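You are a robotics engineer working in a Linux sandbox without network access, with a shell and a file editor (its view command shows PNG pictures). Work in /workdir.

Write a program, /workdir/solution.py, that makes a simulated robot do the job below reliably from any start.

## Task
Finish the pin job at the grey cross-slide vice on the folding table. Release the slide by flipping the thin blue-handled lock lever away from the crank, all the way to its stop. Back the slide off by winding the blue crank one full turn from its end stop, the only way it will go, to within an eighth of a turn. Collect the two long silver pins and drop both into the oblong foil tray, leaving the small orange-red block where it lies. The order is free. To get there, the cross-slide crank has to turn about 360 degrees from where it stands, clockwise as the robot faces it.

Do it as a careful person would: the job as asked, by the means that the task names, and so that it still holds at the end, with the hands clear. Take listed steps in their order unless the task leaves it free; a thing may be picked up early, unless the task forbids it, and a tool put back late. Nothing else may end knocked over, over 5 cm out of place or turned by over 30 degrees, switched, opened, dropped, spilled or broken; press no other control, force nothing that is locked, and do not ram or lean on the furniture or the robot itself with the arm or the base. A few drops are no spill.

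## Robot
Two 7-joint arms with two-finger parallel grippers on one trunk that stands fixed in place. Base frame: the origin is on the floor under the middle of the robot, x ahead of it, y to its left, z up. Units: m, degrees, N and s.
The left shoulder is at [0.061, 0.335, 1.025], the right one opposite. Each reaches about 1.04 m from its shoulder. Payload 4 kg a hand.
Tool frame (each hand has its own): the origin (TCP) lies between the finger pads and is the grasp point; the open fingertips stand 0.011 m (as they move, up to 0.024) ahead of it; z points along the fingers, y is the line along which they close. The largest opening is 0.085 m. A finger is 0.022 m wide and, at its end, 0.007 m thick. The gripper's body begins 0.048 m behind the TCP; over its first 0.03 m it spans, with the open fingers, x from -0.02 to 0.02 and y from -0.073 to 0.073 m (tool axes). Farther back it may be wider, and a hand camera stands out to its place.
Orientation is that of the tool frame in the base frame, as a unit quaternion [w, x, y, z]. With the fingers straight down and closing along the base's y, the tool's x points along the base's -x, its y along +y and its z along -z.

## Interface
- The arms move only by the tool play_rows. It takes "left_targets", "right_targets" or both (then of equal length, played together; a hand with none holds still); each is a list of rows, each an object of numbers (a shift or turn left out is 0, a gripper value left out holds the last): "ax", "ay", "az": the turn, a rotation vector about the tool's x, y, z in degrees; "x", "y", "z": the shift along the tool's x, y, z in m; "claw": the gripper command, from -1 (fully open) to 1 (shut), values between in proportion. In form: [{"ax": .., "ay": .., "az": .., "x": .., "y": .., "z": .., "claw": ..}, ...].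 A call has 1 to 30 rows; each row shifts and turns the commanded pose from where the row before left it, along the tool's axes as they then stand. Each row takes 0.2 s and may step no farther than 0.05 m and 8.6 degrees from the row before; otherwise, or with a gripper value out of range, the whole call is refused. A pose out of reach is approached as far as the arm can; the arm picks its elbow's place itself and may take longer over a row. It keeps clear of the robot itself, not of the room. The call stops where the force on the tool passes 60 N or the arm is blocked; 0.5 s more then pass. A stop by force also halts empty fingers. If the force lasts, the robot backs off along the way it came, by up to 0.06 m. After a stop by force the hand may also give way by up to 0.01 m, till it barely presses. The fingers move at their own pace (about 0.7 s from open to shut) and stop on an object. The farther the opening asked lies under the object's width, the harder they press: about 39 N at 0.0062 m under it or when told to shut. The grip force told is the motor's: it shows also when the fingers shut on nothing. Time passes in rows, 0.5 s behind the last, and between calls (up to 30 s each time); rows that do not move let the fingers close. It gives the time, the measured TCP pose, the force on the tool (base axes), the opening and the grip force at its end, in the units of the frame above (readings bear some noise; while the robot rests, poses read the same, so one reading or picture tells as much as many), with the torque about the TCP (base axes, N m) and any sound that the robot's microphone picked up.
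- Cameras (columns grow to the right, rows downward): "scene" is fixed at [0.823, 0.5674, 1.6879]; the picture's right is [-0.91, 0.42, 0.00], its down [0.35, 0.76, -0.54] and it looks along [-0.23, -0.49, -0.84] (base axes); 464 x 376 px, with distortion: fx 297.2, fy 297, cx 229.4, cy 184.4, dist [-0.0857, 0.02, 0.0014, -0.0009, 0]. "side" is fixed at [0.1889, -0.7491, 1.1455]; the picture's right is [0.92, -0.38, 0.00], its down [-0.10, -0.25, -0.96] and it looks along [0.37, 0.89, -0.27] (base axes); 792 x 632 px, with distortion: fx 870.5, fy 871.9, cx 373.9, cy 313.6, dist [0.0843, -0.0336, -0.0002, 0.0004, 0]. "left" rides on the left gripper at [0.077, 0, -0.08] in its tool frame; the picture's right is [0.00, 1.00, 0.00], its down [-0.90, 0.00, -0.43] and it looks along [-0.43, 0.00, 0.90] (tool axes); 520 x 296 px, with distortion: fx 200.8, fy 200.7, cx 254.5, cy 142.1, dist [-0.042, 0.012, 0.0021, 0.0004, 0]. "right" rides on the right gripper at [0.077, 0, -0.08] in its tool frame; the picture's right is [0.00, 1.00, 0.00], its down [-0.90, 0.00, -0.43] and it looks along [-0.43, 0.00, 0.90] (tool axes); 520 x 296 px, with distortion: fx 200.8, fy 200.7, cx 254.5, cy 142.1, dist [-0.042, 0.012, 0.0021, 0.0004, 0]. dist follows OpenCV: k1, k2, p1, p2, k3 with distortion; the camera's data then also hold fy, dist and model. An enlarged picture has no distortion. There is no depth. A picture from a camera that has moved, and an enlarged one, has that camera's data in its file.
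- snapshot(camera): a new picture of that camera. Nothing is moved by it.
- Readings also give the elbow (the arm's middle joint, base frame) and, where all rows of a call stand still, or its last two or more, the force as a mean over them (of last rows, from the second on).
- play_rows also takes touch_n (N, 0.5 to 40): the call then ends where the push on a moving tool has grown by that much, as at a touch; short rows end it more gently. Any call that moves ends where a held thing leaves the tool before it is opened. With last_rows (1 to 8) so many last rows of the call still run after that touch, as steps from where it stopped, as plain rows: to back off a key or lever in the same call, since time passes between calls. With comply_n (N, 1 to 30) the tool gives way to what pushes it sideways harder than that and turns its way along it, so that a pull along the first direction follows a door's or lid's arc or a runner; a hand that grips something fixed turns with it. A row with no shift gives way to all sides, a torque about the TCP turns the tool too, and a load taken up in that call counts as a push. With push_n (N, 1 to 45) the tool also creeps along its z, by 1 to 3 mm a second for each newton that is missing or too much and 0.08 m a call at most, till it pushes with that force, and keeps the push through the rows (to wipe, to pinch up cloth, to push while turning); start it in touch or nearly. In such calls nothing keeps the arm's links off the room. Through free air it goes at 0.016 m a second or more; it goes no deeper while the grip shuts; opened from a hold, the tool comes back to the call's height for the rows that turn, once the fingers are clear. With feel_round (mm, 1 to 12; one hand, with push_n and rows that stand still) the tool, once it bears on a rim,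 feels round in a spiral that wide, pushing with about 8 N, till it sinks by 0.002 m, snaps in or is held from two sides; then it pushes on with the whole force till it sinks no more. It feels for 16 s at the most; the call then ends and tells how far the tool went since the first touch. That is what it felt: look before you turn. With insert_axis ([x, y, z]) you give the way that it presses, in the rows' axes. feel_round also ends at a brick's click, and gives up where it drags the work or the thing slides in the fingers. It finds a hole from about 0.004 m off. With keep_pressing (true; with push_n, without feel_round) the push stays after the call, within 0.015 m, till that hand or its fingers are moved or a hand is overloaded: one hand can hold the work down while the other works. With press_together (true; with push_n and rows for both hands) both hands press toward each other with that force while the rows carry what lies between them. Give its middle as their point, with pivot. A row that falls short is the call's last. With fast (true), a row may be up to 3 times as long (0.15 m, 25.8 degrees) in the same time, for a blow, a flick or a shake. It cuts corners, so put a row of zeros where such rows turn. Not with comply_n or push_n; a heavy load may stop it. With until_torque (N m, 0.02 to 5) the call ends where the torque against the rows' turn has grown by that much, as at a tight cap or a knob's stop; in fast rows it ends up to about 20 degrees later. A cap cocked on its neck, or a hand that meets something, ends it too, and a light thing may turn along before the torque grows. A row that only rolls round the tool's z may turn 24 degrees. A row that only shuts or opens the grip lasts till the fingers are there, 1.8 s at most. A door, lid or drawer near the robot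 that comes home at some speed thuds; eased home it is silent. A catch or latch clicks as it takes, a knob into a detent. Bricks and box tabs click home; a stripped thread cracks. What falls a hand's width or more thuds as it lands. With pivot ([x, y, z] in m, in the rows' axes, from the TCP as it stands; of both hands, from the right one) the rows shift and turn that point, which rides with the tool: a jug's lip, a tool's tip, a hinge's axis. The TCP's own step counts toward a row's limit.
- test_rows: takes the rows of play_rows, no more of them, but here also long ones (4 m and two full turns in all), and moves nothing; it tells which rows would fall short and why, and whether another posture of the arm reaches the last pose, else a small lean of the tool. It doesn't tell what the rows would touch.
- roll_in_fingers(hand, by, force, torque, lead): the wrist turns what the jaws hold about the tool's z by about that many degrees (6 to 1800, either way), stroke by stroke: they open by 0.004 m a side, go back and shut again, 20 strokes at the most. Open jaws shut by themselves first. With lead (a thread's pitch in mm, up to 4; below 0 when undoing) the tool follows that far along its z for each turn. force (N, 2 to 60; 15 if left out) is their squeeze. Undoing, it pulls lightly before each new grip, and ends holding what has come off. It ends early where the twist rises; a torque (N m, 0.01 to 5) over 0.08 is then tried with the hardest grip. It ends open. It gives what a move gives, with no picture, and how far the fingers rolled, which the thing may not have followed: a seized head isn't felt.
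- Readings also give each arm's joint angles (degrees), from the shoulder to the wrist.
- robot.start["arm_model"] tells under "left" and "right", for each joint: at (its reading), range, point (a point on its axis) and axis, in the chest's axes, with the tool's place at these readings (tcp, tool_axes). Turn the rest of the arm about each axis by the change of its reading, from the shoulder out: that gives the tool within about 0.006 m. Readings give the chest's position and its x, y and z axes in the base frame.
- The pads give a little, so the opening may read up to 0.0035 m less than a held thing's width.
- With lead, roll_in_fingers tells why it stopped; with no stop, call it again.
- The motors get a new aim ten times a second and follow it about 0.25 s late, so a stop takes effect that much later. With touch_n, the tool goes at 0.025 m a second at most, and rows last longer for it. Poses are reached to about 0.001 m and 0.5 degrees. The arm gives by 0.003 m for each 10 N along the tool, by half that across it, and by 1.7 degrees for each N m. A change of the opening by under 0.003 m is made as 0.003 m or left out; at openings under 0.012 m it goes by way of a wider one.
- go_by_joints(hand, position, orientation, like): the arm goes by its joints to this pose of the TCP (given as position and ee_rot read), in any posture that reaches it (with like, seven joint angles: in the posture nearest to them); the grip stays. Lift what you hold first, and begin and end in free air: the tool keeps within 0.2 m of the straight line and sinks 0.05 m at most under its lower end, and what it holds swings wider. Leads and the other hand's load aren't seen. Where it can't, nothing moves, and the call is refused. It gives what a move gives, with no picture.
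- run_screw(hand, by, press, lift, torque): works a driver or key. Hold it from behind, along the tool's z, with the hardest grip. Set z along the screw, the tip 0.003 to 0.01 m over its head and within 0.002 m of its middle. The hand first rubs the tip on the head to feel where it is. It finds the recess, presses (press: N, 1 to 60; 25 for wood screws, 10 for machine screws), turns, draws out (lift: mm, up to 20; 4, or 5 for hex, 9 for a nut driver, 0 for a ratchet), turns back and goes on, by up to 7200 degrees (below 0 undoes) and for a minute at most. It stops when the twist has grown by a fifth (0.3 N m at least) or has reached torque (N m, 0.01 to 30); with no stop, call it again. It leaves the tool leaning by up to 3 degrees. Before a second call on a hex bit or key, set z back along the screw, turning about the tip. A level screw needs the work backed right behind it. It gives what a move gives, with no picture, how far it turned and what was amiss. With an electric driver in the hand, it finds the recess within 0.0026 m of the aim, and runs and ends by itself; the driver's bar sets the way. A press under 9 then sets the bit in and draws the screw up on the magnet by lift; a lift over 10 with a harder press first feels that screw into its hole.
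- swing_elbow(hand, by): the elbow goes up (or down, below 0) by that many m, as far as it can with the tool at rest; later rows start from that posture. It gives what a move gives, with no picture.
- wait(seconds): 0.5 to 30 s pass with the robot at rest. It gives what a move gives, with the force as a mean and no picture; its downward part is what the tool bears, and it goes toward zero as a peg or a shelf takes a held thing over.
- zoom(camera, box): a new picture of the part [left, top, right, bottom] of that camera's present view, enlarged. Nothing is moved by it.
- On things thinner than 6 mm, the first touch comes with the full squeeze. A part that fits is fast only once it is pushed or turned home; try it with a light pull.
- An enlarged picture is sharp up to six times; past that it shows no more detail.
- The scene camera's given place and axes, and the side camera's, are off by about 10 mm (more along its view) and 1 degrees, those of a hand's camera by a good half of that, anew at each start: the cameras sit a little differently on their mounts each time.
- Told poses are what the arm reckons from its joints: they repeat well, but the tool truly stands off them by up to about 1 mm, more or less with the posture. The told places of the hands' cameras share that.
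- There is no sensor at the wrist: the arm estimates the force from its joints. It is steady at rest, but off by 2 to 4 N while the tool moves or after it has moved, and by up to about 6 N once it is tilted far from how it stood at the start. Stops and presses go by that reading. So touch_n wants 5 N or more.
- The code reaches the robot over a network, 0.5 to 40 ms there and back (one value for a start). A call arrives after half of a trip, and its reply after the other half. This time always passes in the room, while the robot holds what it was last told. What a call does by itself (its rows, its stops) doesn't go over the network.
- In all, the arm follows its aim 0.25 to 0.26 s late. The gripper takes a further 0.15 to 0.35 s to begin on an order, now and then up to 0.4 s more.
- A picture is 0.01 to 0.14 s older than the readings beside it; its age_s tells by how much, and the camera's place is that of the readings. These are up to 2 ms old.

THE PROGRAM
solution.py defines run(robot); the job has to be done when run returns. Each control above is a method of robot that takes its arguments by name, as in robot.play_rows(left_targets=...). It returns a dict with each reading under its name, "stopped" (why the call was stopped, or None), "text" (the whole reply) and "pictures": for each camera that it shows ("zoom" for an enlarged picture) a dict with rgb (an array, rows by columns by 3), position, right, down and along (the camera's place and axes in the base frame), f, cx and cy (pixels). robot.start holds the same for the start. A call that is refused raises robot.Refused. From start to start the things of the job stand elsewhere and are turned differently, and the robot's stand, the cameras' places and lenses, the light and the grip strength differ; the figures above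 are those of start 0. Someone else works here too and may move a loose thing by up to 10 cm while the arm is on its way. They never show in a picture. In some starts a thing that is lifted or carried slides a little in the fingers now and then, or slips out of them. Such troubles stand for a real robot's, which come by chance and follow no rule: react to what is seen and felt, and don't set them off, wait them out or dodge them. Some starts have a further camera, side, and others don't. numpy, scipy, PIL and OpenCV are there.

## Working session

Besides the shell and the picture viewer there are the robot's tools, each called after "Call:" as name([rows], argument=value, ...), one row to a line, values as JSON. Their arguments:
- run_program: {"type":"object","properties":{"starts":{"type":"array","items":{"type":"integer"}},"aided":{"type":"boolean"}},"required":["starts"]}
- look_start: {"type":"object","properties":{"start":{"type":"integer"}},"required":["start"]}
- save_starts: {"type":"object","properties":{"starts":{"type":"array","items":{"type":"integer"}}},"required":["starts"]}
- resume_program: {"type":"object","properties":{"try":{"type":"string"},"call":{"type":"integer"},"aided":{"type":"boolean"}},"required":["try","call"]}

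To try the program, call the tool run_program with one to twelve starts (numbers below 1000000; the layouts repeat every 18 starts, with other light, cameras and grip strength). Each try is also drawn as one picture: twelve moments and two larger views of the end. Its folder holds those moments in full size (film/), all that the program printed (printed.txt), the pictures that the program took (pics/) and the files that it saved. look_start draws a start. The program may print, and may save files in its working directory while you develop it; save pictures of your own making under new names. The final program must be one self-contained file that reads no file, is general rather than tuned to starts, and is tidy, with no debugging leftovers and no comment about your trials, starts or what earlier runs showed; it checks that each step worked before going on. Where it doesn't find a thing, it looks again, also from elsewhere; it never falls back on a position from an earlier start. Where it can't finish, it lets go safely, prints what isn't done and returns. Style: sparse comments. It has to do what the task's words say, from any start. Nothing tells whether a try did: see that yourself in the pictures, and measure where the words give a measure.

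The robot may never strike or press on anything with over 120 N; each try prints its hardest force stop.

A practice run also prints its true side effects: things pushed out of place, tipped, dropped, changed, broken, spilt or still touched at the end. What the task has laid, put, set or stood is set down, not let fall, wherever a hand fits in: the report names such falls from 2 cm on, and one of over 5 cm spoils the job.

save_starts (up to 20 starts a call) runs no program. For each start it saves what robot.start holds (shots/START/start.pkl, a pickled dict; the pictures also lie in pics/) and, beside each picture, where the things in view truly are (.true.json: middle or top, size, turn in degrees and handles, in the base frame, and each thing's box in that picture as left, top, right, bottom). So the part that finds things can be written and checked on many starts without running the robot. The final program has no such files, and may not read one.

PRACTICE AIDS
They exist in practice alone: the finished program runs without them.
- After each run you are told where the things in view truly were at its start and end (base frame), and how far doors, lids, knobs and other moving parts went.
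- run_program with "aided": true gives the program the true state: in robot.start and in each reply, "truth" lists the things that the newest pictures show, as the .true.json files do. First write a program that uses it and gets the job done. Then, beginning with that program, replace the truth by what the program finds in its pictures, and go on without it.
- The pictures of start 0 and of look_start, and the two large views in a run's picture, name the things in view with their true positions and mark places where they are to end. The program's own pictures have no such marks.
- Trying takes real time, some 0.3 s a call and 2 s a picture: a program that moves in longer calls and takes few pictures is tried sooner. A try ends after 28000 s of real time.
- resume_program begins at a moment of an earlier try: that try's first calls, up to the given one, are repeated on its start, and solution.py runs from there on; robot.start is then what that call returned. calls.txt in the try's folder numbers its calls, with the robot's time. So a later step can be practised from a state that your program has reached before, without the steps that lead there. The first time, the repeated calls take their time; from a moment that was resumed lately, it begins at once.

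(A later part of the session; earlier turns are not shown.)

```bash
cd /workdir && ls -la . dev runs | head -100 && cat dev/lib1.py && cat dev/e3.py
```

```text
.:
total 5332
drwxr-xr-x  7 agent agent    4096 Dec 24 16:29 .
drwxr-xr-x 22 root  root     4096 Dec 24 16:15 ..
drwxr-xr-x  2 agent agent    4096 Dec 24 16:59 dev
-rw-r--r--  1 agent agent  976994 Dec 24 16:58 m1.png
-rw-r--r--  1 agent agent 2540197 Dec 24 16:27 m2.png
-rw-r--r--  1 agent agent 1888527 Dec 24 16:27 m3.png
-rw-r--r--  1 agent agent     748 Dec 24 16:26 mont.py
drwxr-xr-x  2 agent agent    4096 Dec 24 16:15 pics
drwxr-xr-x 18 agent agent    4096 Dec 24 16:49 runs
drwxr-xr-x 20 agent agent    4096 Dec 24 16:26 shots
-rw-r--r--  1 agent agent     753 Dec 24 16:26 show.py
-rw-r--r--  1 agent agent    6038 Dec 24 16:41 solution.py
drwxr-xr-x  3 agent agent    4096 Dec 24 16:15 start0

dev:
total 76
drwxr-xr-x 2 agent agent 4096 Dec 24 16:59 .
drwxr-xr-x 7 agent agent 4096 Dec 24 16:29 ..
-rw-r--r-- 1 agent agent  855 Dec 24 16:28 e1.py
-rw-r--r-- 1 agent agent 1955 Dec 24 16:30 e2.py
-rw-r--r-- 1 agent agent 1780 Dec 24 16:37 e3.py
-rw-r--r-- 1 agent agent 3792 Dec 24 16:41 e4.py
-rw-r--r-- 1 agent agent 2294 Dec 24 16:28 lib0.py
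-rw-r--r-- 1 agent agent 2246 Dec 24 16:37 lib1.py
-rw-r--r-- 1 agent agent 5323 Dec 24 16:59 p_flat.py
-rw-r--r-- 1 agent agent 1693 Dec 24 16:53 p_view.py
-rw-r--r-- 1 agent agent  805 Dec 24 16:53 t_blue.py
-rw-r--r-- 1 agent agent  670 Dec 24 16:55 t_flat.py
-rw-r--r-- 1 agent agent 1443 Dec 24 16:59 t_pins.py
-rw-r--r-- 1 agent agent  764 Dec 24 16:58 t_pinv.py
-rw-r--r-- 1 agent agent  797 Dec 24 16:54 t_tray0.py
-rw-r--r-- 1 agent agent 2005 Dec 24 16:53 t_vice0.py
-rw-r--r-- 1 agent agent  416 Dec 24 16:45 viewd.py
-rw-r--r-- 1 agent agent  453 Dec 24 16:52 viewm.py

runs:
total 72
drwxr-xr-x 18 agent agent 4096 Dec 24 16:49 .
drwxr-xr-x  7 agent agent 4096 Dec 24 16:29 ..
drwxr-xr-x  4 agent agent 4096 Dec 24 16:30 002_start0
drwxr-xr-x  4 agent agent 4096 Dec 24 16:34 003_start0
drwxr-xr-x  4 agent agent 4096 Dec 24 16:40 004_start0
drwxr-xr-x  4 agent agent 4096 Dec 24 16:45 005_start0
drwxr-xr-x  4 agent agent 4096 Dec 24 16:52 006_start1
drwxr-xr-x  4 agent agent 4096 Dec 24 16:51 006_start10
drwxr-xr-x  4 agent agent 4096 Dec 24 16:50 006_start11
drwxr-xr-x  4 agent agent 4096 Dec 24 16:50 006_start12
drwxr-xr-x  4 agent agent 4096 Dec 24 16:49 006_start2
drwxr-xr-x  4 agent agent 4096 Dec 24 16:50 006_start3
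drwxr-xr-x  4 agent agent 4096 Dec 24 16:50 006_start4
drwxr-xr-x  4 agent agent 4096 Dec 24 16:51 006_start5
drwxr-xr-x  4 agent agent 4096 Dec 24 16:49 006_start6
drwxr-xr-x  4 agent agent 4096 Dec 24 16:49 006_start7
drwxr-xr-x  4 agent agent 4096 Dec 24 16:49 006_start8
drwxr-xr-x  4 agent agent 4096 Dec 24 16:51 006_start9
import numpy as np, cv2, pickle, time
from scipy.spatial.transform import Rotation as Rot
def rv(axis, deg): return Rot.from_rotvec(np.array(axis, float) * deg, degrees=True).as_matrix()
X, Y, Z = np.eye(3)
def down(yaw=0.0): return rv(Z, yaw) @ rv(Y, 180)
def cl(w): return float(np.clip(1 - 2 * w / 0.085, -1, 1))
class Hand:
    def __init__(s, robot, side):
        s.r = robot; s.side = side; s.last = robot.start; s.aim = s.pose()
    def read(s, k): return s.last[f'{s.side}_{k}']
    def pose(s):
        w, x, y, z = s.read('ee_rot'); return np.array(s.read('position'), float), Rot.from_quat([x, y, z, w]).as_matrix()
    def rows(s, path, step=0.045, turn=8.0):
        p, R = s.aim; out = []
        for q, Q in path:
            q = np.array(q, float); Q = R if Q is None else Q
            v = Rot.from_matrix(R.T @ Q).as_rotvec(degrees=True)
            n = max(1, int(np.ceil(max(np.linalg.norm(q - p) / step, np.linalg.norm(v) / turn))))
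            d = (q - p) / n; dR = Rot.from_rotvec(v / n, degrees=True).as_matrix()
            for i in range(n):
                out.append(dict(zip(('x','y','z','ax','ay','az'), map(float, [*(R.T @ d), *(v / n)])))); R = R @ dR
            p = q
        return out, (p, R)
    def go(s, path, step=0.045, turn=8.0, width=None, **kw):
        rows, end = s.rows(path, step, turn)
        if width is not None: rows[0]['claw'] = cl(width)
        for i in range(0, len(rows), 30):
            s.last = s.r.play_rows(**{s.side + '_targets': rows[i:i + 30]}, **kw)
            if s.last['stopped']:
                s.aim = s.pose(); return False
        s.aim = end; return True
    def to(s, p, R=None, **kw): return s.go([(p, R)], **kw)
    def grip(s, w): s.last = s.r.play_rows(**{s.side + '_targets': [dict(claw=cl(w))]})
    def say(s, tag=''):
        l = s.last; p, R = s.pose()
        tr = [t['now'] for t in l.get('truth', []) if 'now' in t][:2]
        print(tag, 't', l['clock'], s.read('position'), 'err', np.round((p - s.aim[0]) * 1000, 1).tolist(), round(np.degrees(Rot.from_matrix(R.T @ s.aim[1]).magnitude()), 1), 'F', s.read('force'), 'w', s.read('gripper_width'), s.read('gripper_force'), 'J', np.round(s.read('joint angles')).astype(int).tolist(), l['stopped'] or '', tr)
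def run(robot):
    h = Hand(robot, 'right'); L = Hand(robot, 'left')
    T = {t['name']: t for t in robot.start['truth']}
    L.to([0.45, 0.35, 1.1], down(0)); L.say()
    lv = T['cross-slide lock lever']; cr = T['cross-slide crank']
    pv = np.array(lv['pivot']); hd = np.array(lv['handles'][0]); d = hd - pv; r = np.hypot(*d[:2]); a0 = np.degrees(np.arctan2(-d[1], -d[0]))
    def at(a, z=0.0): return np.array([pv[0] - r * np.cos(np.radians(a)), pv[1] - r * np.sin(np.radians(a)), hd[2] + 0.002 + z]), down(a)
    h.to(*at(a0, 0.06), width=0.04); h.say()
    h.to(*at(a0), step=0.02, touch_n=10); h.say('down')
    h.go([at(a0 - a) for a in range(4, 49, 4)], touch_n=15); h.say('arc')
    h.go([at(a0 - a) for a in np.arange(48.6, 66, 0.6)], touch_n=7); h.say('stop'); print(h.last['text'][:300])
    p, R = h.aim
    h.to(p - R[:, 1] * 0.008); h.say('back')
    h.to(h.aim[0] + Z * 0.1); h.say('up')
    c = np.array(cr['handles'][0]); c[0] -= 0.004; ax = c + Y * 0.04
    TH = 45
    def cp(phi, th, lead):
        R = rv(X, th) @ down(0)
        return ax + rv(X, phi) @ (-0.04 * Y) + lead * R[:, 1], R
    h.to(c + Z * 0.08, down(0), width=0.042); h.say()
    h.to(c, step=0.02, touch_n=10); h.say()
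    robot.zoom(camera='right', box=[130,100,390,248])
    for base, sg in ((0, 1), (180, -1)):
        h.to(*cp(base, -TH, 0)); h.say('tilt')
        h.to(*cp(base, -TH, sg * 0.007)); h.say('lead')
        for k in range(6):
            h.go([cp(base + f, np.clip(f - 90, -TH, TH), sg * 0.007) for f in 30 * k + np.arange(5, 31, 5)], touch_n=25); h.say(f'phi {base + 30 * k + 30}')
        robot.zoom(camera='right', box=[130,100,390,248])
        h.to(*cp(base + 180, TH, 0)); h.say('centre')
    h.to(*cp(360, 0, 0)); h.say('level')
    h.to(c + Z * 0.15); h.say('up')
```

```bash
cd /workdir && cat dev/e4.py && cat dev/p_view.py && cat dev/p_flat.py
```

```text
SH = np.array([0.061, 0.335, 1.025])
DATA = []
def shot(robot, cam, tag, box=None):
    r = robot.snapshot(camera=cam) if box is None else robot.zoom(camera=cam, box=box)
    p = r['pictures'][cam if box is None else 'zoom']
    DATA.append(dict(tag=tag, cam=cam, pic=p, truth=r.get('truth')))
    return r.get('truth')
def leaned(p, yaw, reach=0.715):
    best = None
    for a in range(-40, 41, 2):
        for b in range(-30, 31, 3):
            R = down(yaw) @ rv(Y, b) @ rv(X, 0)
            u = down(yaw)[:, 0]
            R = rv(u, a) @ R
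            if np.linalg.norm(p - 0.3095 * R[:, 2] - SH) < reach:
                c = a * a + 0.6 * b * b
                if best is None or c < best[0]: best = c, a, b, R
    return best[1:]
def sync(h): h.aim = h.pose()
def run(robot):
    h = Hand(robot, 'right'); L = Hand(robot, 'left')
    T = {t['name']: t for t in robot.start['truth']}
    for c, p in robot.start['pictures'].items(): DATA.append(dict(tag='start', cam=c, pic=p, truth=robot.start['truth']))
    v = np.array(T['cross-slide crank']['pivot'])
    mid = v + [-0.05, 0.015, -0.01]
    L.to([0.5, 0.3, 1.1], down(90)); sync(L)
    for k, (yaw, roll) in enumerate([(0, 0), (-90, 0), (-90, 25), (20, -25)]):
        R = rv(X, roll) @ down(yaw)
        look = R @ np.array([-0.25, 0, 0.968])
        h.to(mid - 0.24 * look - R @ np.array([0.077, 0, -0.08]), R); h.say('vice'); sync(h)
        shot(robot, 'right', f'vice{k}')
    h.to([0.42, -0.3, 1.05], down(0))
    def survey(tag):
        L.to(v * [1, 1, 0] + [0.09, 0.41, 1.1], rv(Y, -20) @ down(180)); L.say('A'); sync(L)
        t = shot(robot, 'left', tag); shot(robot, 'left', tag + 'z', [130, 20, 420, 200]); return t
    t = survey('A')
    pins = sorted([np.array(q['centre']) for q in t if 'pin' in q['name']], key=lambda p: p[0]); print(pins)
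    for i, p in enumerate(pins):
        g = p + [0, -0.01, 0]; g[2] = 0.745
        a, b, R = leaned(g + Z * 0.03, 90); print('lean', a, b)
        tip = lambda q: q - R[:, 2] * 0.023
        L.to(tip(g) - R[:, 2] * 0.12, R, width=0.085); L.say('pre'); sync(L)
        t = shot(robot, 'left', f'pre{i}')
        q = min([np.array(q['centre']) for q in t if 'pin' in q['name']], key=lambda q: np.linalg.norm(q - p))
        if np.linalg.norm(q - p) > 0.003: print('MOVED', p, q); g[:2] = (q + [0, -0.01, 0])[:2]; a, b, R = leaned(g + Z * 0.03, 90)
        L.to(tip(g) + Z * 0.04, R, width=0.045); sync(L)
        L.to(tip(g) + Z * 0.014, touch_n=8); L.say('low')
        L.to(tip(g) - Z * 0.01, step=0.002, touch_n=6); L.say('touch')
        L.to(L.aim[0] + Z * 0.001); L.say('backed')
        L.grip(0); L.say('grip'); sync(L)
        z0 = L.aim[0][2]
        L.to(L.aim[0] - R[:, 2] * 0.03 + Z * 0.09, step=0.03); L.say('lift'); sync(L)
        t = shot(robot, 'left', f'held{i}')
        tr = [q for q in t + robot.start['truth'] if 'pan' in q['name']][0]; oc = [q for q in t if 'offcut' in q['name']]
        c = np.array(tr['centre']); u = rv(Z, tr['yaw']) @ X; w = np.cross(Z, u)
        side = -np.sign((np.array(oc[0]['centre']) - c) @ w) if oc else 1
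        d = c + w * side * 0.028 + u * (0.045 if i else -0.045); d[2] = 0.752
        yaw = (tr['yaw'] + 90 - 20) % 180 + 20 if 0 else (tr['yaw'] - 30) % 180 + 30
        a, b, R = leaned(d + Z * 0.06, yaw); print('lean', a, b, yaw)
        L.to(tip(d) - R[:, 2] * 0.06 + Z * 0.08, R, step=0.03); L.say('over'); sync(L)
        t = shot(robot, 'left', f'over{i}')
        L.to(tip(d) + Z * 0.06); L.to(tip(d) - Z * 0.005, touch_n=7); L.say('set')
        L.grip(0.03); L.say('open')
        L.to(L.aim[0] - R[:, 2] * 0.03 + Z * 0.1, step=0.03); sync(L); L.grip(0.085)
        shot(robot, 'left', f'after{i}')
        survey(f'B{i}')
    shot(robot, 'scene', 'end')
    pickle.dump(DATA, open('data.pkl', 'wb'))
import itertools

import cv2
import numpy as np
from scipy.optimize import least_squares
from scipy.spatial.transform import Rotation

X, Y, Z = np.eye(3)


def turn(axis, degrees):
    return Rotation.from_rotvec(np.asarray(axis, float) * degrees, degrees=True).as_matrix()


class View:
    """A picture with its camera; mount corrects the camera's told place (shift, turn)."""

    def __init__(self, picture, mount=np.zeros(6)):
        self.picture = picture
        self.rgb = picture["rgb"]
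        axes = np.array([picture["right"], picture["down"], picture["along"]], float)
        self.place = np.array(picture["position"], float) + mount[:3] @ axes
        self.axes = Rotation.from_rotvec(mount[3:]).as_matrix() @ axes
        self.focus = np.array([picture["f"], picture.get("fy", picture["f"])], float)
        self.centre = np.array([picture["cx"], picture["cy"]], float)
        self.dist = np.array(picture.get("dist", np.zeros(5)), float)

    def flat(self, points):
        local = (points - self.place) @ self.axes.T
        return local[..., :2] / np.maximum(local[..., 2:], 1e-3)

    def pixels(self, points):
        x, y = np.moveaxis(np.clip(self.flat(points), -2, 2), -1, 0)
        k1, k2, p1, p2, k3 = self.dist
        r = x * x + y * y
        gain = 1 + r * (k1 + r * (k2 + r * k3))
        bent = [x * gain + 2 * p1 * x * y + p2 * (r + 2 * x * x), y * gain + p1 * (r + 2 * y * y) + 2 * p2 * x * y]
        return np.stack(bent, -1) * self.focus + self.centre

    def unbend(self, pixels):
        bent = ((np.asarray(pixels, float) - self.centre) / self.focus).reshape(-1, 1, 2)
        return cv2.undistortPoints(bent, np.eye(3), self.dist).reshape(-1, 2)


PIN_LENGTH, PIN_WIDTH, PIN_HEIGHT = 0.092, 0.016, 0.010
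TRAY_RIM, TRAY_FLOOR, TRAY_HEIGHT = (0.1205, 0.0855, 0.045), (0.099, 0.065, 0.035), 0.05


def outside(local, shape):
    """Signed distance from a rounded rectangle (half length, half width, corner radius)."""
    over = np.abs(local[..., :2]) - shape[:2] + shape[2]
    return np.linalg.norm(np.maximum(over, 0), axis=-1) + np.minimum(over.max(-1), 0) - shape[2]


class Pose:
    """A place with a heading, for things that lie level."""

    def __init__(self, place, yaw, score=0.0):
        self.place, self.yaw, self.score = np.array(place, float), yaw, score
        self.axes = turn(Z, yaw)

    def world(self, local):
        return self.place + np.asarray(local, float) @ self.axes.T

    def local(self, points):
        return (points - self.place) @ self.axes


def grid(half, cell):
    steps = np.arange(-round(half / cell), round(half / cell) + 1) * cell
    x, y = np.meshgrid(steps, steps)
    return np.stack([x, y, 0 * x], -1)


def match(image, kernel):
    return cv2.filter2D(image.astype(np.float32), -1, kernel.astype(np.float32), borderType=cv2.BORDER_CONSTANT)


class Plan:
    """A picture laid flat on the level plane through middle, with the strength and direction of its edges."""

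    def __init__(self, view, middle, half, cell):
        self.view, self.cell = view, cell
        self.points = grid(half, cell) + middle
        u, v = np.moveaxis(view.pixels(self.points).astype(np.float32), -1, 0)
        grey = cv2.GaussianBlur(view.rgb.astype(np.float32).mean(2), (0, 0), 0.6)
        self.seen = (u > 2) & (v > 2) & (u < grey.shape[1] - 3) & (v < grey.shape[0] - 3)
        self.shade = np.log(cv2.remap(grey, u, v, cv2.INTER_LINEAR, borderMode=cv2.BORDER_REPLICATE) + 15)
        dy, dx = np.gradient(cv2.GaussianBlur(self.shade, (0, 0), 0.001 / cell), cell)
        self.slope = self.seen * (dx + 1j * dy)

    def grain(self, knee):
        """Edge strength from 0 to 1, with twice the edge's direction as its phase."""
        return self.slope ** 2 / (np.abs(self.slope) ** 2 + knee ** 2)

    def dark_marks(self):
        size = 2 * round(0.016 / self.cell) + 1
        disc = cv2.getStructuringElement(cv2.MORPH_ELLIPSE, (size, size))
        return self.seen * np.clip(cv2.morphologyEx(self.shade, cv2.MORPH_BLACKHAT, disc) / 0.2 - 0.25, 0, 1)

    def peak(self, score, yaw):
        at = np.unravel_index(np.argmax(score), score.shape)
        return Pose(self.points[at], yaw, float(score[at]))


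def find_tray(view, near, half):
    """The tray's rim as the best match of its outline; near lies at table height."""

    def best(plan, yaws):
        grain, found = plan.grain(20), []
        for yaw in yaws:
            gap = outside(grid(0.15, plan.cell) @ turn(Z, yaw), TRAY_RIM)
            dy, dx = np.gradient(gap, plan.cell)
            band = np.exp(-(gap / 0.006) ** 4)
            normal = (dx + 1j * dy) ** 2 * band / band.sum()
            found.append(plan.peak(match(grain.real, normal.real) + match(grain.imag, normal.imag), yaw))
        return max(found, key=lambda pose: pose.score)

    rough = best(Plan(view, near + Z * TRAY_HEIGHT, half + 0.15, 0.003), range(0, 180, 6))
    fine = best(Plan(view, rough.place, 0.165, 0.0015), rough.yaw + np.arange(-4, 5))
    return Pose(fine.place - Z * TRAY_HEIGHT, fine.yaw, fine.score)


def pin_scores(plan, visible, yaws):
    """High where a dark, sharp-edged bar fills a pin's outline and the ground round it is plain."""
    counts = plan.seen & visible(plan.points)
    grain = counts * plan.grain(40)
    dark = counts * plan.dark_marks()
    scores = []
    for yaw in yaws:
        local = grid(0.075, plan.cell) @ turn(Z, yaw)
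        gap = outside(local, (PIN_LENGTH / 2, PIN_WIDTH / 2, 0))
        bar = np.clip((0.004 - gap) / 0.004, 0, 1)
        lengthwise = -(grain * np.exp(-2j * np.radians(yaw))).real
        thirds = [bar * (np.abs(local[..., 0] - at) < 0.015) for at in (-0.028, 0, 0.028)]
        fill = np.min([match(dark + lengthwise, part / part.sum()) for part in thirds], 0)
        ring = np.abs(gap - 0.021) < 0.006
        beyond = ring & (np.abs(local[..., 1]) < 0.012)
        clutter = sum(match(np.abs(grain) + dark / 2, part) / (match(counts, part) + 0.1 * part.sum())
                      for part in (ring, beyond))
        scores.append((fill + match(dark + np.abs(grain), bar / bar.sum())) / 4 - clutter * 0.6)
    return np.array(scores)


def find_pins(view, near, half, visible):
    """Pin-like bars lying round near, best first; visible tells which points count."""
    plan = Plan(view, near + Z * PIN_HEIGHT, half + 0.06, 0.002)
    yaws = np.arange(0, 180, 10)
    scores = pin_scores(plan, visible, yaws)
    pins = []
    for _ in range(4):
        rough = max(map(plan.peak, scores, yaws), key=lambda pose: pose.score)
        if rough.score < 0.1:
            break
        scores[:, outside(rough.local(plan.points), (0.07, 0.02, 0.01)) < 0] = 0
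        close = Plan(view, rough.place, 0.085, 0.001)
        beside = np.linalg.norm(close.points - rough.place, axis=-1) < 0.008
        fine = rough.yaw + np.arange(-6, 7, 2)
        pins.append(max(map(close.peak, pin_scores(close, visible, fine) * beside, fine), key=lambda pose: pose.score))
    return sorted(pins, key=lambda pose: -pose.score)
```

```bash
cd /workdir && cat dev/t_vice0.py && cat dev/t_flat.py && cat dev/t_pins.py && cat show.py mont.py dev/viewd.py dev/viewm.py
```

```text
import pickle,glob
exec(open('dev/p_view.py').read())
A=np.radians(np.arange(0,360,22.5)); DIRS=np.stack([np.cos(A),np.sin(A)])
def blobs(v):
    rgb=cv2.GaussianBlur(v.rgb.astype(np.float32),(0,0),0.7)
    rgb/=np.median((rgb+5)/(rgb.mean(2,keepdims=True)+5),axis=(0,1))
    b=(rgb[...,2]-rgb[...,0])/(rgb.mean(2)+25)
    n,lab,st,_=cv2.connectedComponentsWithStats((b>0.2).astype(np.uint8))
    out=[]
    for i in range(1,n):
        if st[i,4]<25: continue
        level=np.percentile(b[lab==i],75)
        px=np.argwhere((lab==i)&(b>level/2))[:,::-1]
        f=v.unbend(cv2.convexHull(px.astype(np.int32))[:,0])
        out.append(((f@DIRS).max(0),v.unbend(px.mean(0))[0],st[i],level))
    return out
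def cyl(c,u,L,r):
    a=np.cross(u,Z); a/=np.linalg.norm(a); b=np.cross(u,a)
    ring=r*(np.outer(np.cos(A),a)+np.outer(np.sin(A),b))
    return np.vstack([c+u*L/2+ring,c-u*L/2+ring])
for f in sorted(glob.glob('runs/00[56]*/data.pkl')):
    D=pickle.load(open(f,'rb')); T={t['name']:t for t in D[0]['truth']}
    c=np.array(T['cross-slide crank']['handles'][0]); l=np.array(T['cross-slide lock lever']['handles'][0]); pv=np.array(T['cross-slide lock lever']['pivot'])
    obs=[]
    for d in D:
        if d['tag'].startswith('vice'):
            v=View(d['pic']); B=blobs(v)
            obs.append((d['pic'],[min(B,key=lambda b:np.linalg.norm(b[1]-v.flat(p))) for p in (c,l)]))
    def res(q):
        r=[]
        u=turn(Z,q[6])@turn(Y,q[7])@X
        for pic,(bc,bl) in obs:
            v=View(pic,q[12:18]*np.array([1e-3]*3+[np.pi/180]*3))
            r+=[((v.flat(cyl(c+q[0:3]*1e-3,X,q[8]*1e-3,q[9]*1e-3))@DIRS).max(0)-bc[0])*200,((v.flat(cyl(l+q[3:6]*1e-3,u,q[10]*1e-3,q[11]*1e-3))@DIRS).max(0)-bl[0])*200]
        return np.concatenate(r+[q[12:15]/4,q[15:18]/0.4])
    s=least_squares(res,np.r_[np.zeros(6),27.5,0,55,14,75,9,np.zeros(6)],loss='soft_l1')
    print(f[5:-9].ljust(12),' '.join('%5.1f'%x for x in s.x),'rms %.2f'%np.std(s.fun),'blue %.2f %.2f'%(obs[0][1][0][3],obs[0][1][1][3]))
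import pickle,glob,time,sys,collections
exec(open('dev/p_view.py').read()+open('dev/p_flat.py').read())
S=collections.defaultdict(list)
t0=time.time()
for f in sorted(glob.glob('runs/00[56]*/data.pkl')):
    D=pickle.load(open(f,'rb')); T={t['name']:t for t in D[0]['truth']}
    tr=T['foil pan']; c=np.array([*tr['centre'][:2],0.745])
    for d in D:
        if d['tag'] in ('A','Az','over0','over1','after0','after1','B1'):
            p=find_tray(View(d['pic']),np.array([0.75,0.25,0.745]),0.25)
            S[d['tag']].append('%.2f(%d,%d)'%(p.score,1000*np.linalg.norm(p.place-c),(p.yaw-tr['yaw']+90)%180-90))
for k,v in S.items(): print(k,*v)
print(time.time()-t0)
import pickle,glob,time,sys,collections
exec(open('dev/p_view.py').read()+open('dev/p_flat.py').read())
S=collections.defaultdict(list)
t0=time.time(); n=0
for f in sorted(glob.glob('runs/00[56]*/data.pkl')):
    D=pickle.load(open(f,'rb')); T={t['name']:t for t in D[0]['truth']}
    tr=T['foil pan']; tray=Pose([*tr['centre'][:2],0.745],tr['yaw']); vp=np.array(T['cross-slide crank']['pivot'])
    for d in D:
        if d['tag'] in ('A','Az','pre0','pre1','B1'):
            v=View(d['pic'])
            def visible(P):
                k=(0.795-P[...,2:])/(v.place[2]-P[...,2:]); Q=P+(v.place-P)*k
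                return (outside(tray.local(Q),TRAY_RIM)>0.012)&(outside(tray.local(P),TRAY_FLOOR)>0.012)&(P[...,1]>vp[1]+0.2)
            pins=find_pins(v,np.array([0.75,0.15,0.745]),0.25,visible); n+=1
            tp=[np.array(t['centre']) for t in d['truth'] if 'pin' in t['name'] and outside(tray.local(np.array(t['centre'])),TRAY_RIM)>0]
            good=[];bad=[]
            for p in pins:
                e=min([p.place-q for q in tp]+[np.ones(3)],key=np.linalg.norm)
                if np.linalg.norm(e)<0.03: good.append('%.2f(%d,%d,%d)'%(p.score,e[0]*1000,e[1]*1000,p.yaw-90))
                else: bad.append('!%.2f'%p.score+(str(p.place[:2].round(2)) if p.score>0.2 else ''))
            S[d['tag']].append(''.join(good+bad[:1])+('' if len(good)==len(tp) else ' MISS'))
for k,v in S.items(): print(k,*v)
print((time.time()-t0)/n)
import json,glob,pickle,sys,os
import numpy as np
for s in map(int,sys.argv[1:]):
    st=pickle.load(open(f'shots/{s}/start.pkl','rb'))
    print('==',s,list(st['pictures']),st['left_position'],st['right_position'],st['chest position'],np.round(st['pictures']['scene']['position'],2), st['pictures']['scene']['rgb'].shape, st['pictures']['scene']['f'], st['pictures']['left']['rgb'].shape, st['pictures']['left']['f'])
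    seen={}
    for f in glob.glob(f'shots/{s}/pics/*.true.json'):
        for t in json.load(open(f))['things']:
            t.pop('box',None)
            seen[(t['name'],tuple(t['centre']))]=t
    for k in sorted(seen):
        t=seen[k]; print('  ',' '.join(f'{v}' if a=='name' else f'{a}={v}' for a,v in t.items() if a!='moves'))
import sys,cv2,numpy as np
def mont(files,out,cols,w=None):
    ims=[cv2.imread(f) for f in files]
    H=max(i.shape[0] for i in ims);W=max(i.shape[1] for i in ims)
    if w: H=int(H*w/W);W=w
    rows=(len(ims)+cols-1)//cols
    o=np.zeros((rows*H,cols*W,3),np.uint8)
    for k,(i,f) in enumerate(zip(ims,files)):
        s=min(W/i.shape[1],H/i.shape[0]); i=cv2.resize(i,(int(i.shape[1]*s),int(i.shape[0]*s)),interpolation=cv2.INTER_AREA if s<1 else cv2.INTER_CUBIC)
        i=i[:H,:W].copy()
        cv2.putText(i,f[-28:],(3,12),0,.4,(0,255,255),1)
        o[k//cols*H:k//cols*H+i.shape[0],k%cols*W:k%cols*W+i.shape[1]]=i
    cv2.imwrite(out,o)
if __name__=='__main__':
    mont(sys.argv[4:],sys.argv[1],int(sys.argv[2]),int(sys.argv[3]) or None)
import pickle,sys,cv2,numpy as np
D=pickle.load(open(sys.argv[1],'rb')); tags=sys.argv[2].split(',')
ims=[]
for t in tags:
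    for d in D:
        if d['tag']==t:
            i=cv2.resize(d['pic']['rgb'][...,::-1],(520,296)).copy(); cv2.putText(i,t,(3,12),0,.5,(0,255,255),1); ims.append(i)
while len(ims)%3: ims.append(ims[0]*0)
cv2.imwrite('m1.png',np.vstack([np.hstack(ims[i:i+3]) for i in range(0,len(ims),3)]))
import pickle,sys,cv2,numpy as np,glob
tag=sys.argv[1]; cols=int(sys.argv[2]); ims=[]
for f in sys.argv[3:]:
    for d in pickle.load(open(f+'/data.pkl','rb')):
        if d['tag']==tag:
            i=cv2.resize(d['pic']['rgb'][...,::-1],(520,296)).copy(); cv2.putText(i,f[5:],(3,12),0,.5,(0,255,255),1); ims.append(i)
while len(ims)%cols: ims.append(ims[0]*0)
cv2.imwrite('m1.png',np.vstack([np.hstack(ims[i:i+cols]) for i in range(0,len(ims),cols)]))
```

```bash
cd /workdir && python dev/viewm.py A 3 runs/006_start{1..12}
```

```text
(no output)
```

View /workdir/m1.png

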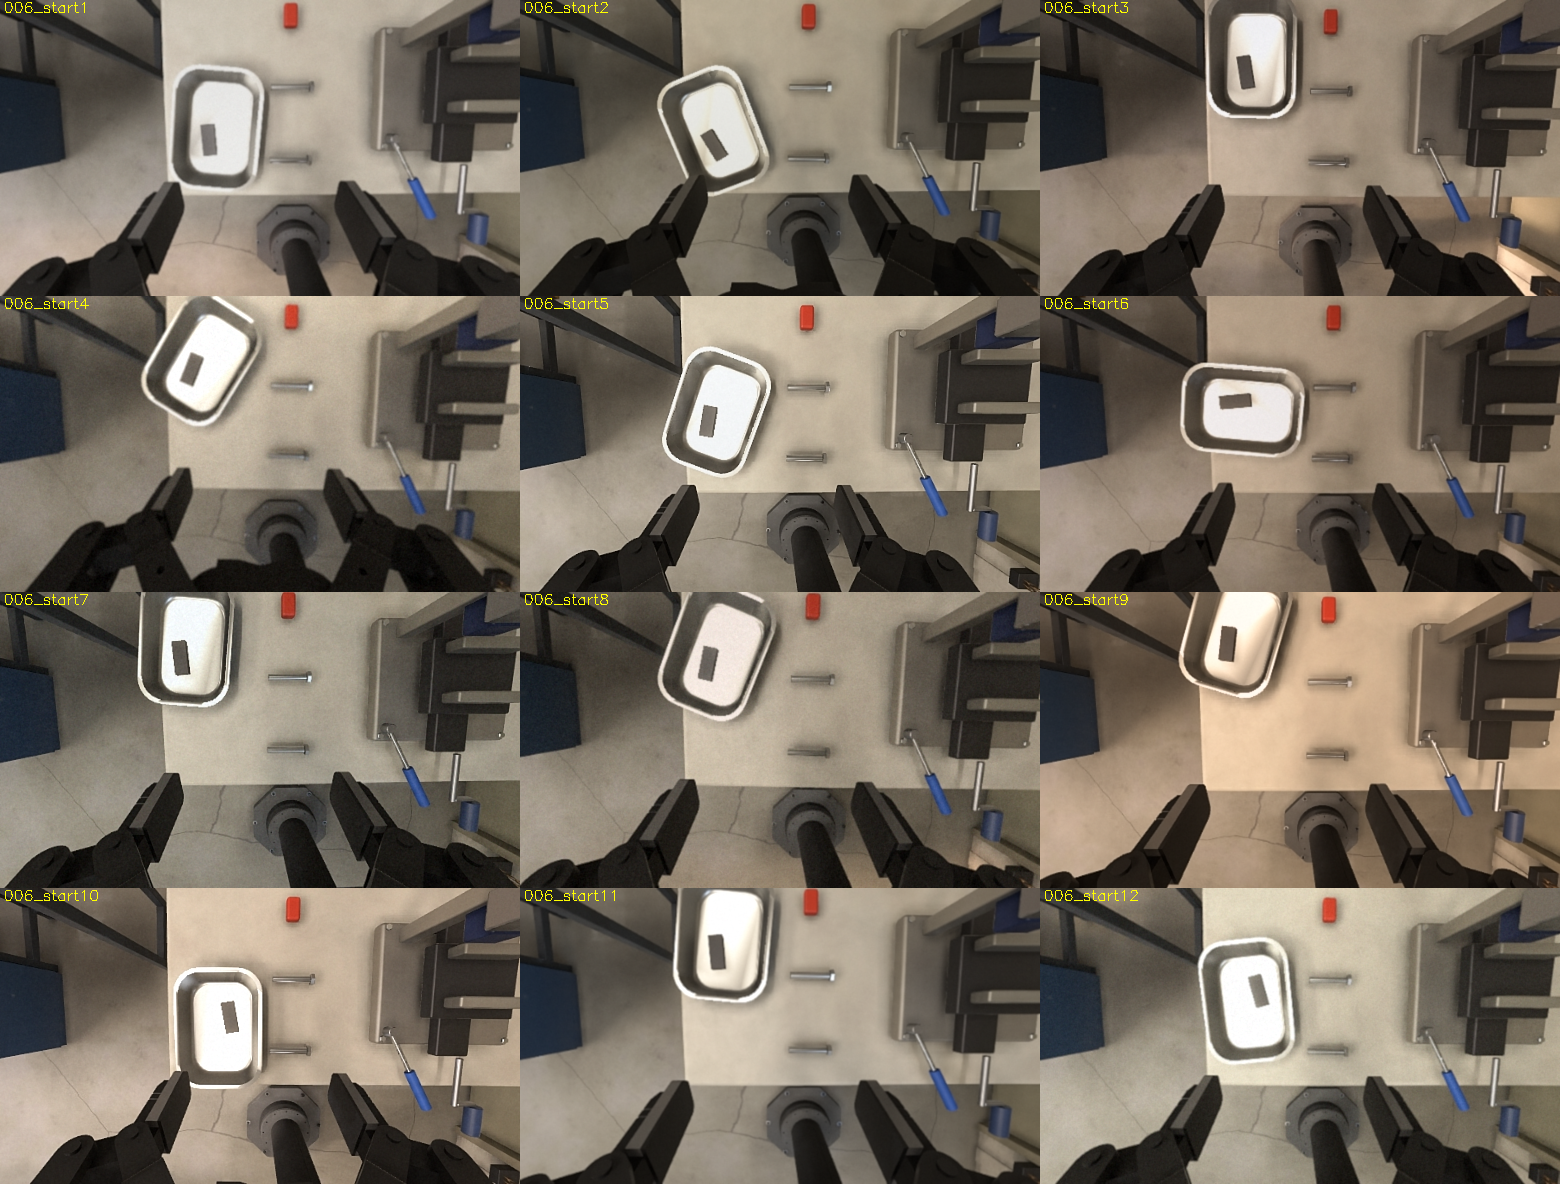

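```bash
cd /workdir && python dev/viewm.py pre0 3 runs/006_start{1..12} && cp m1.png m2.png && python dev/viewm.py B1z 3 runs/006_start{1..12}
```

```text
(no output)
```

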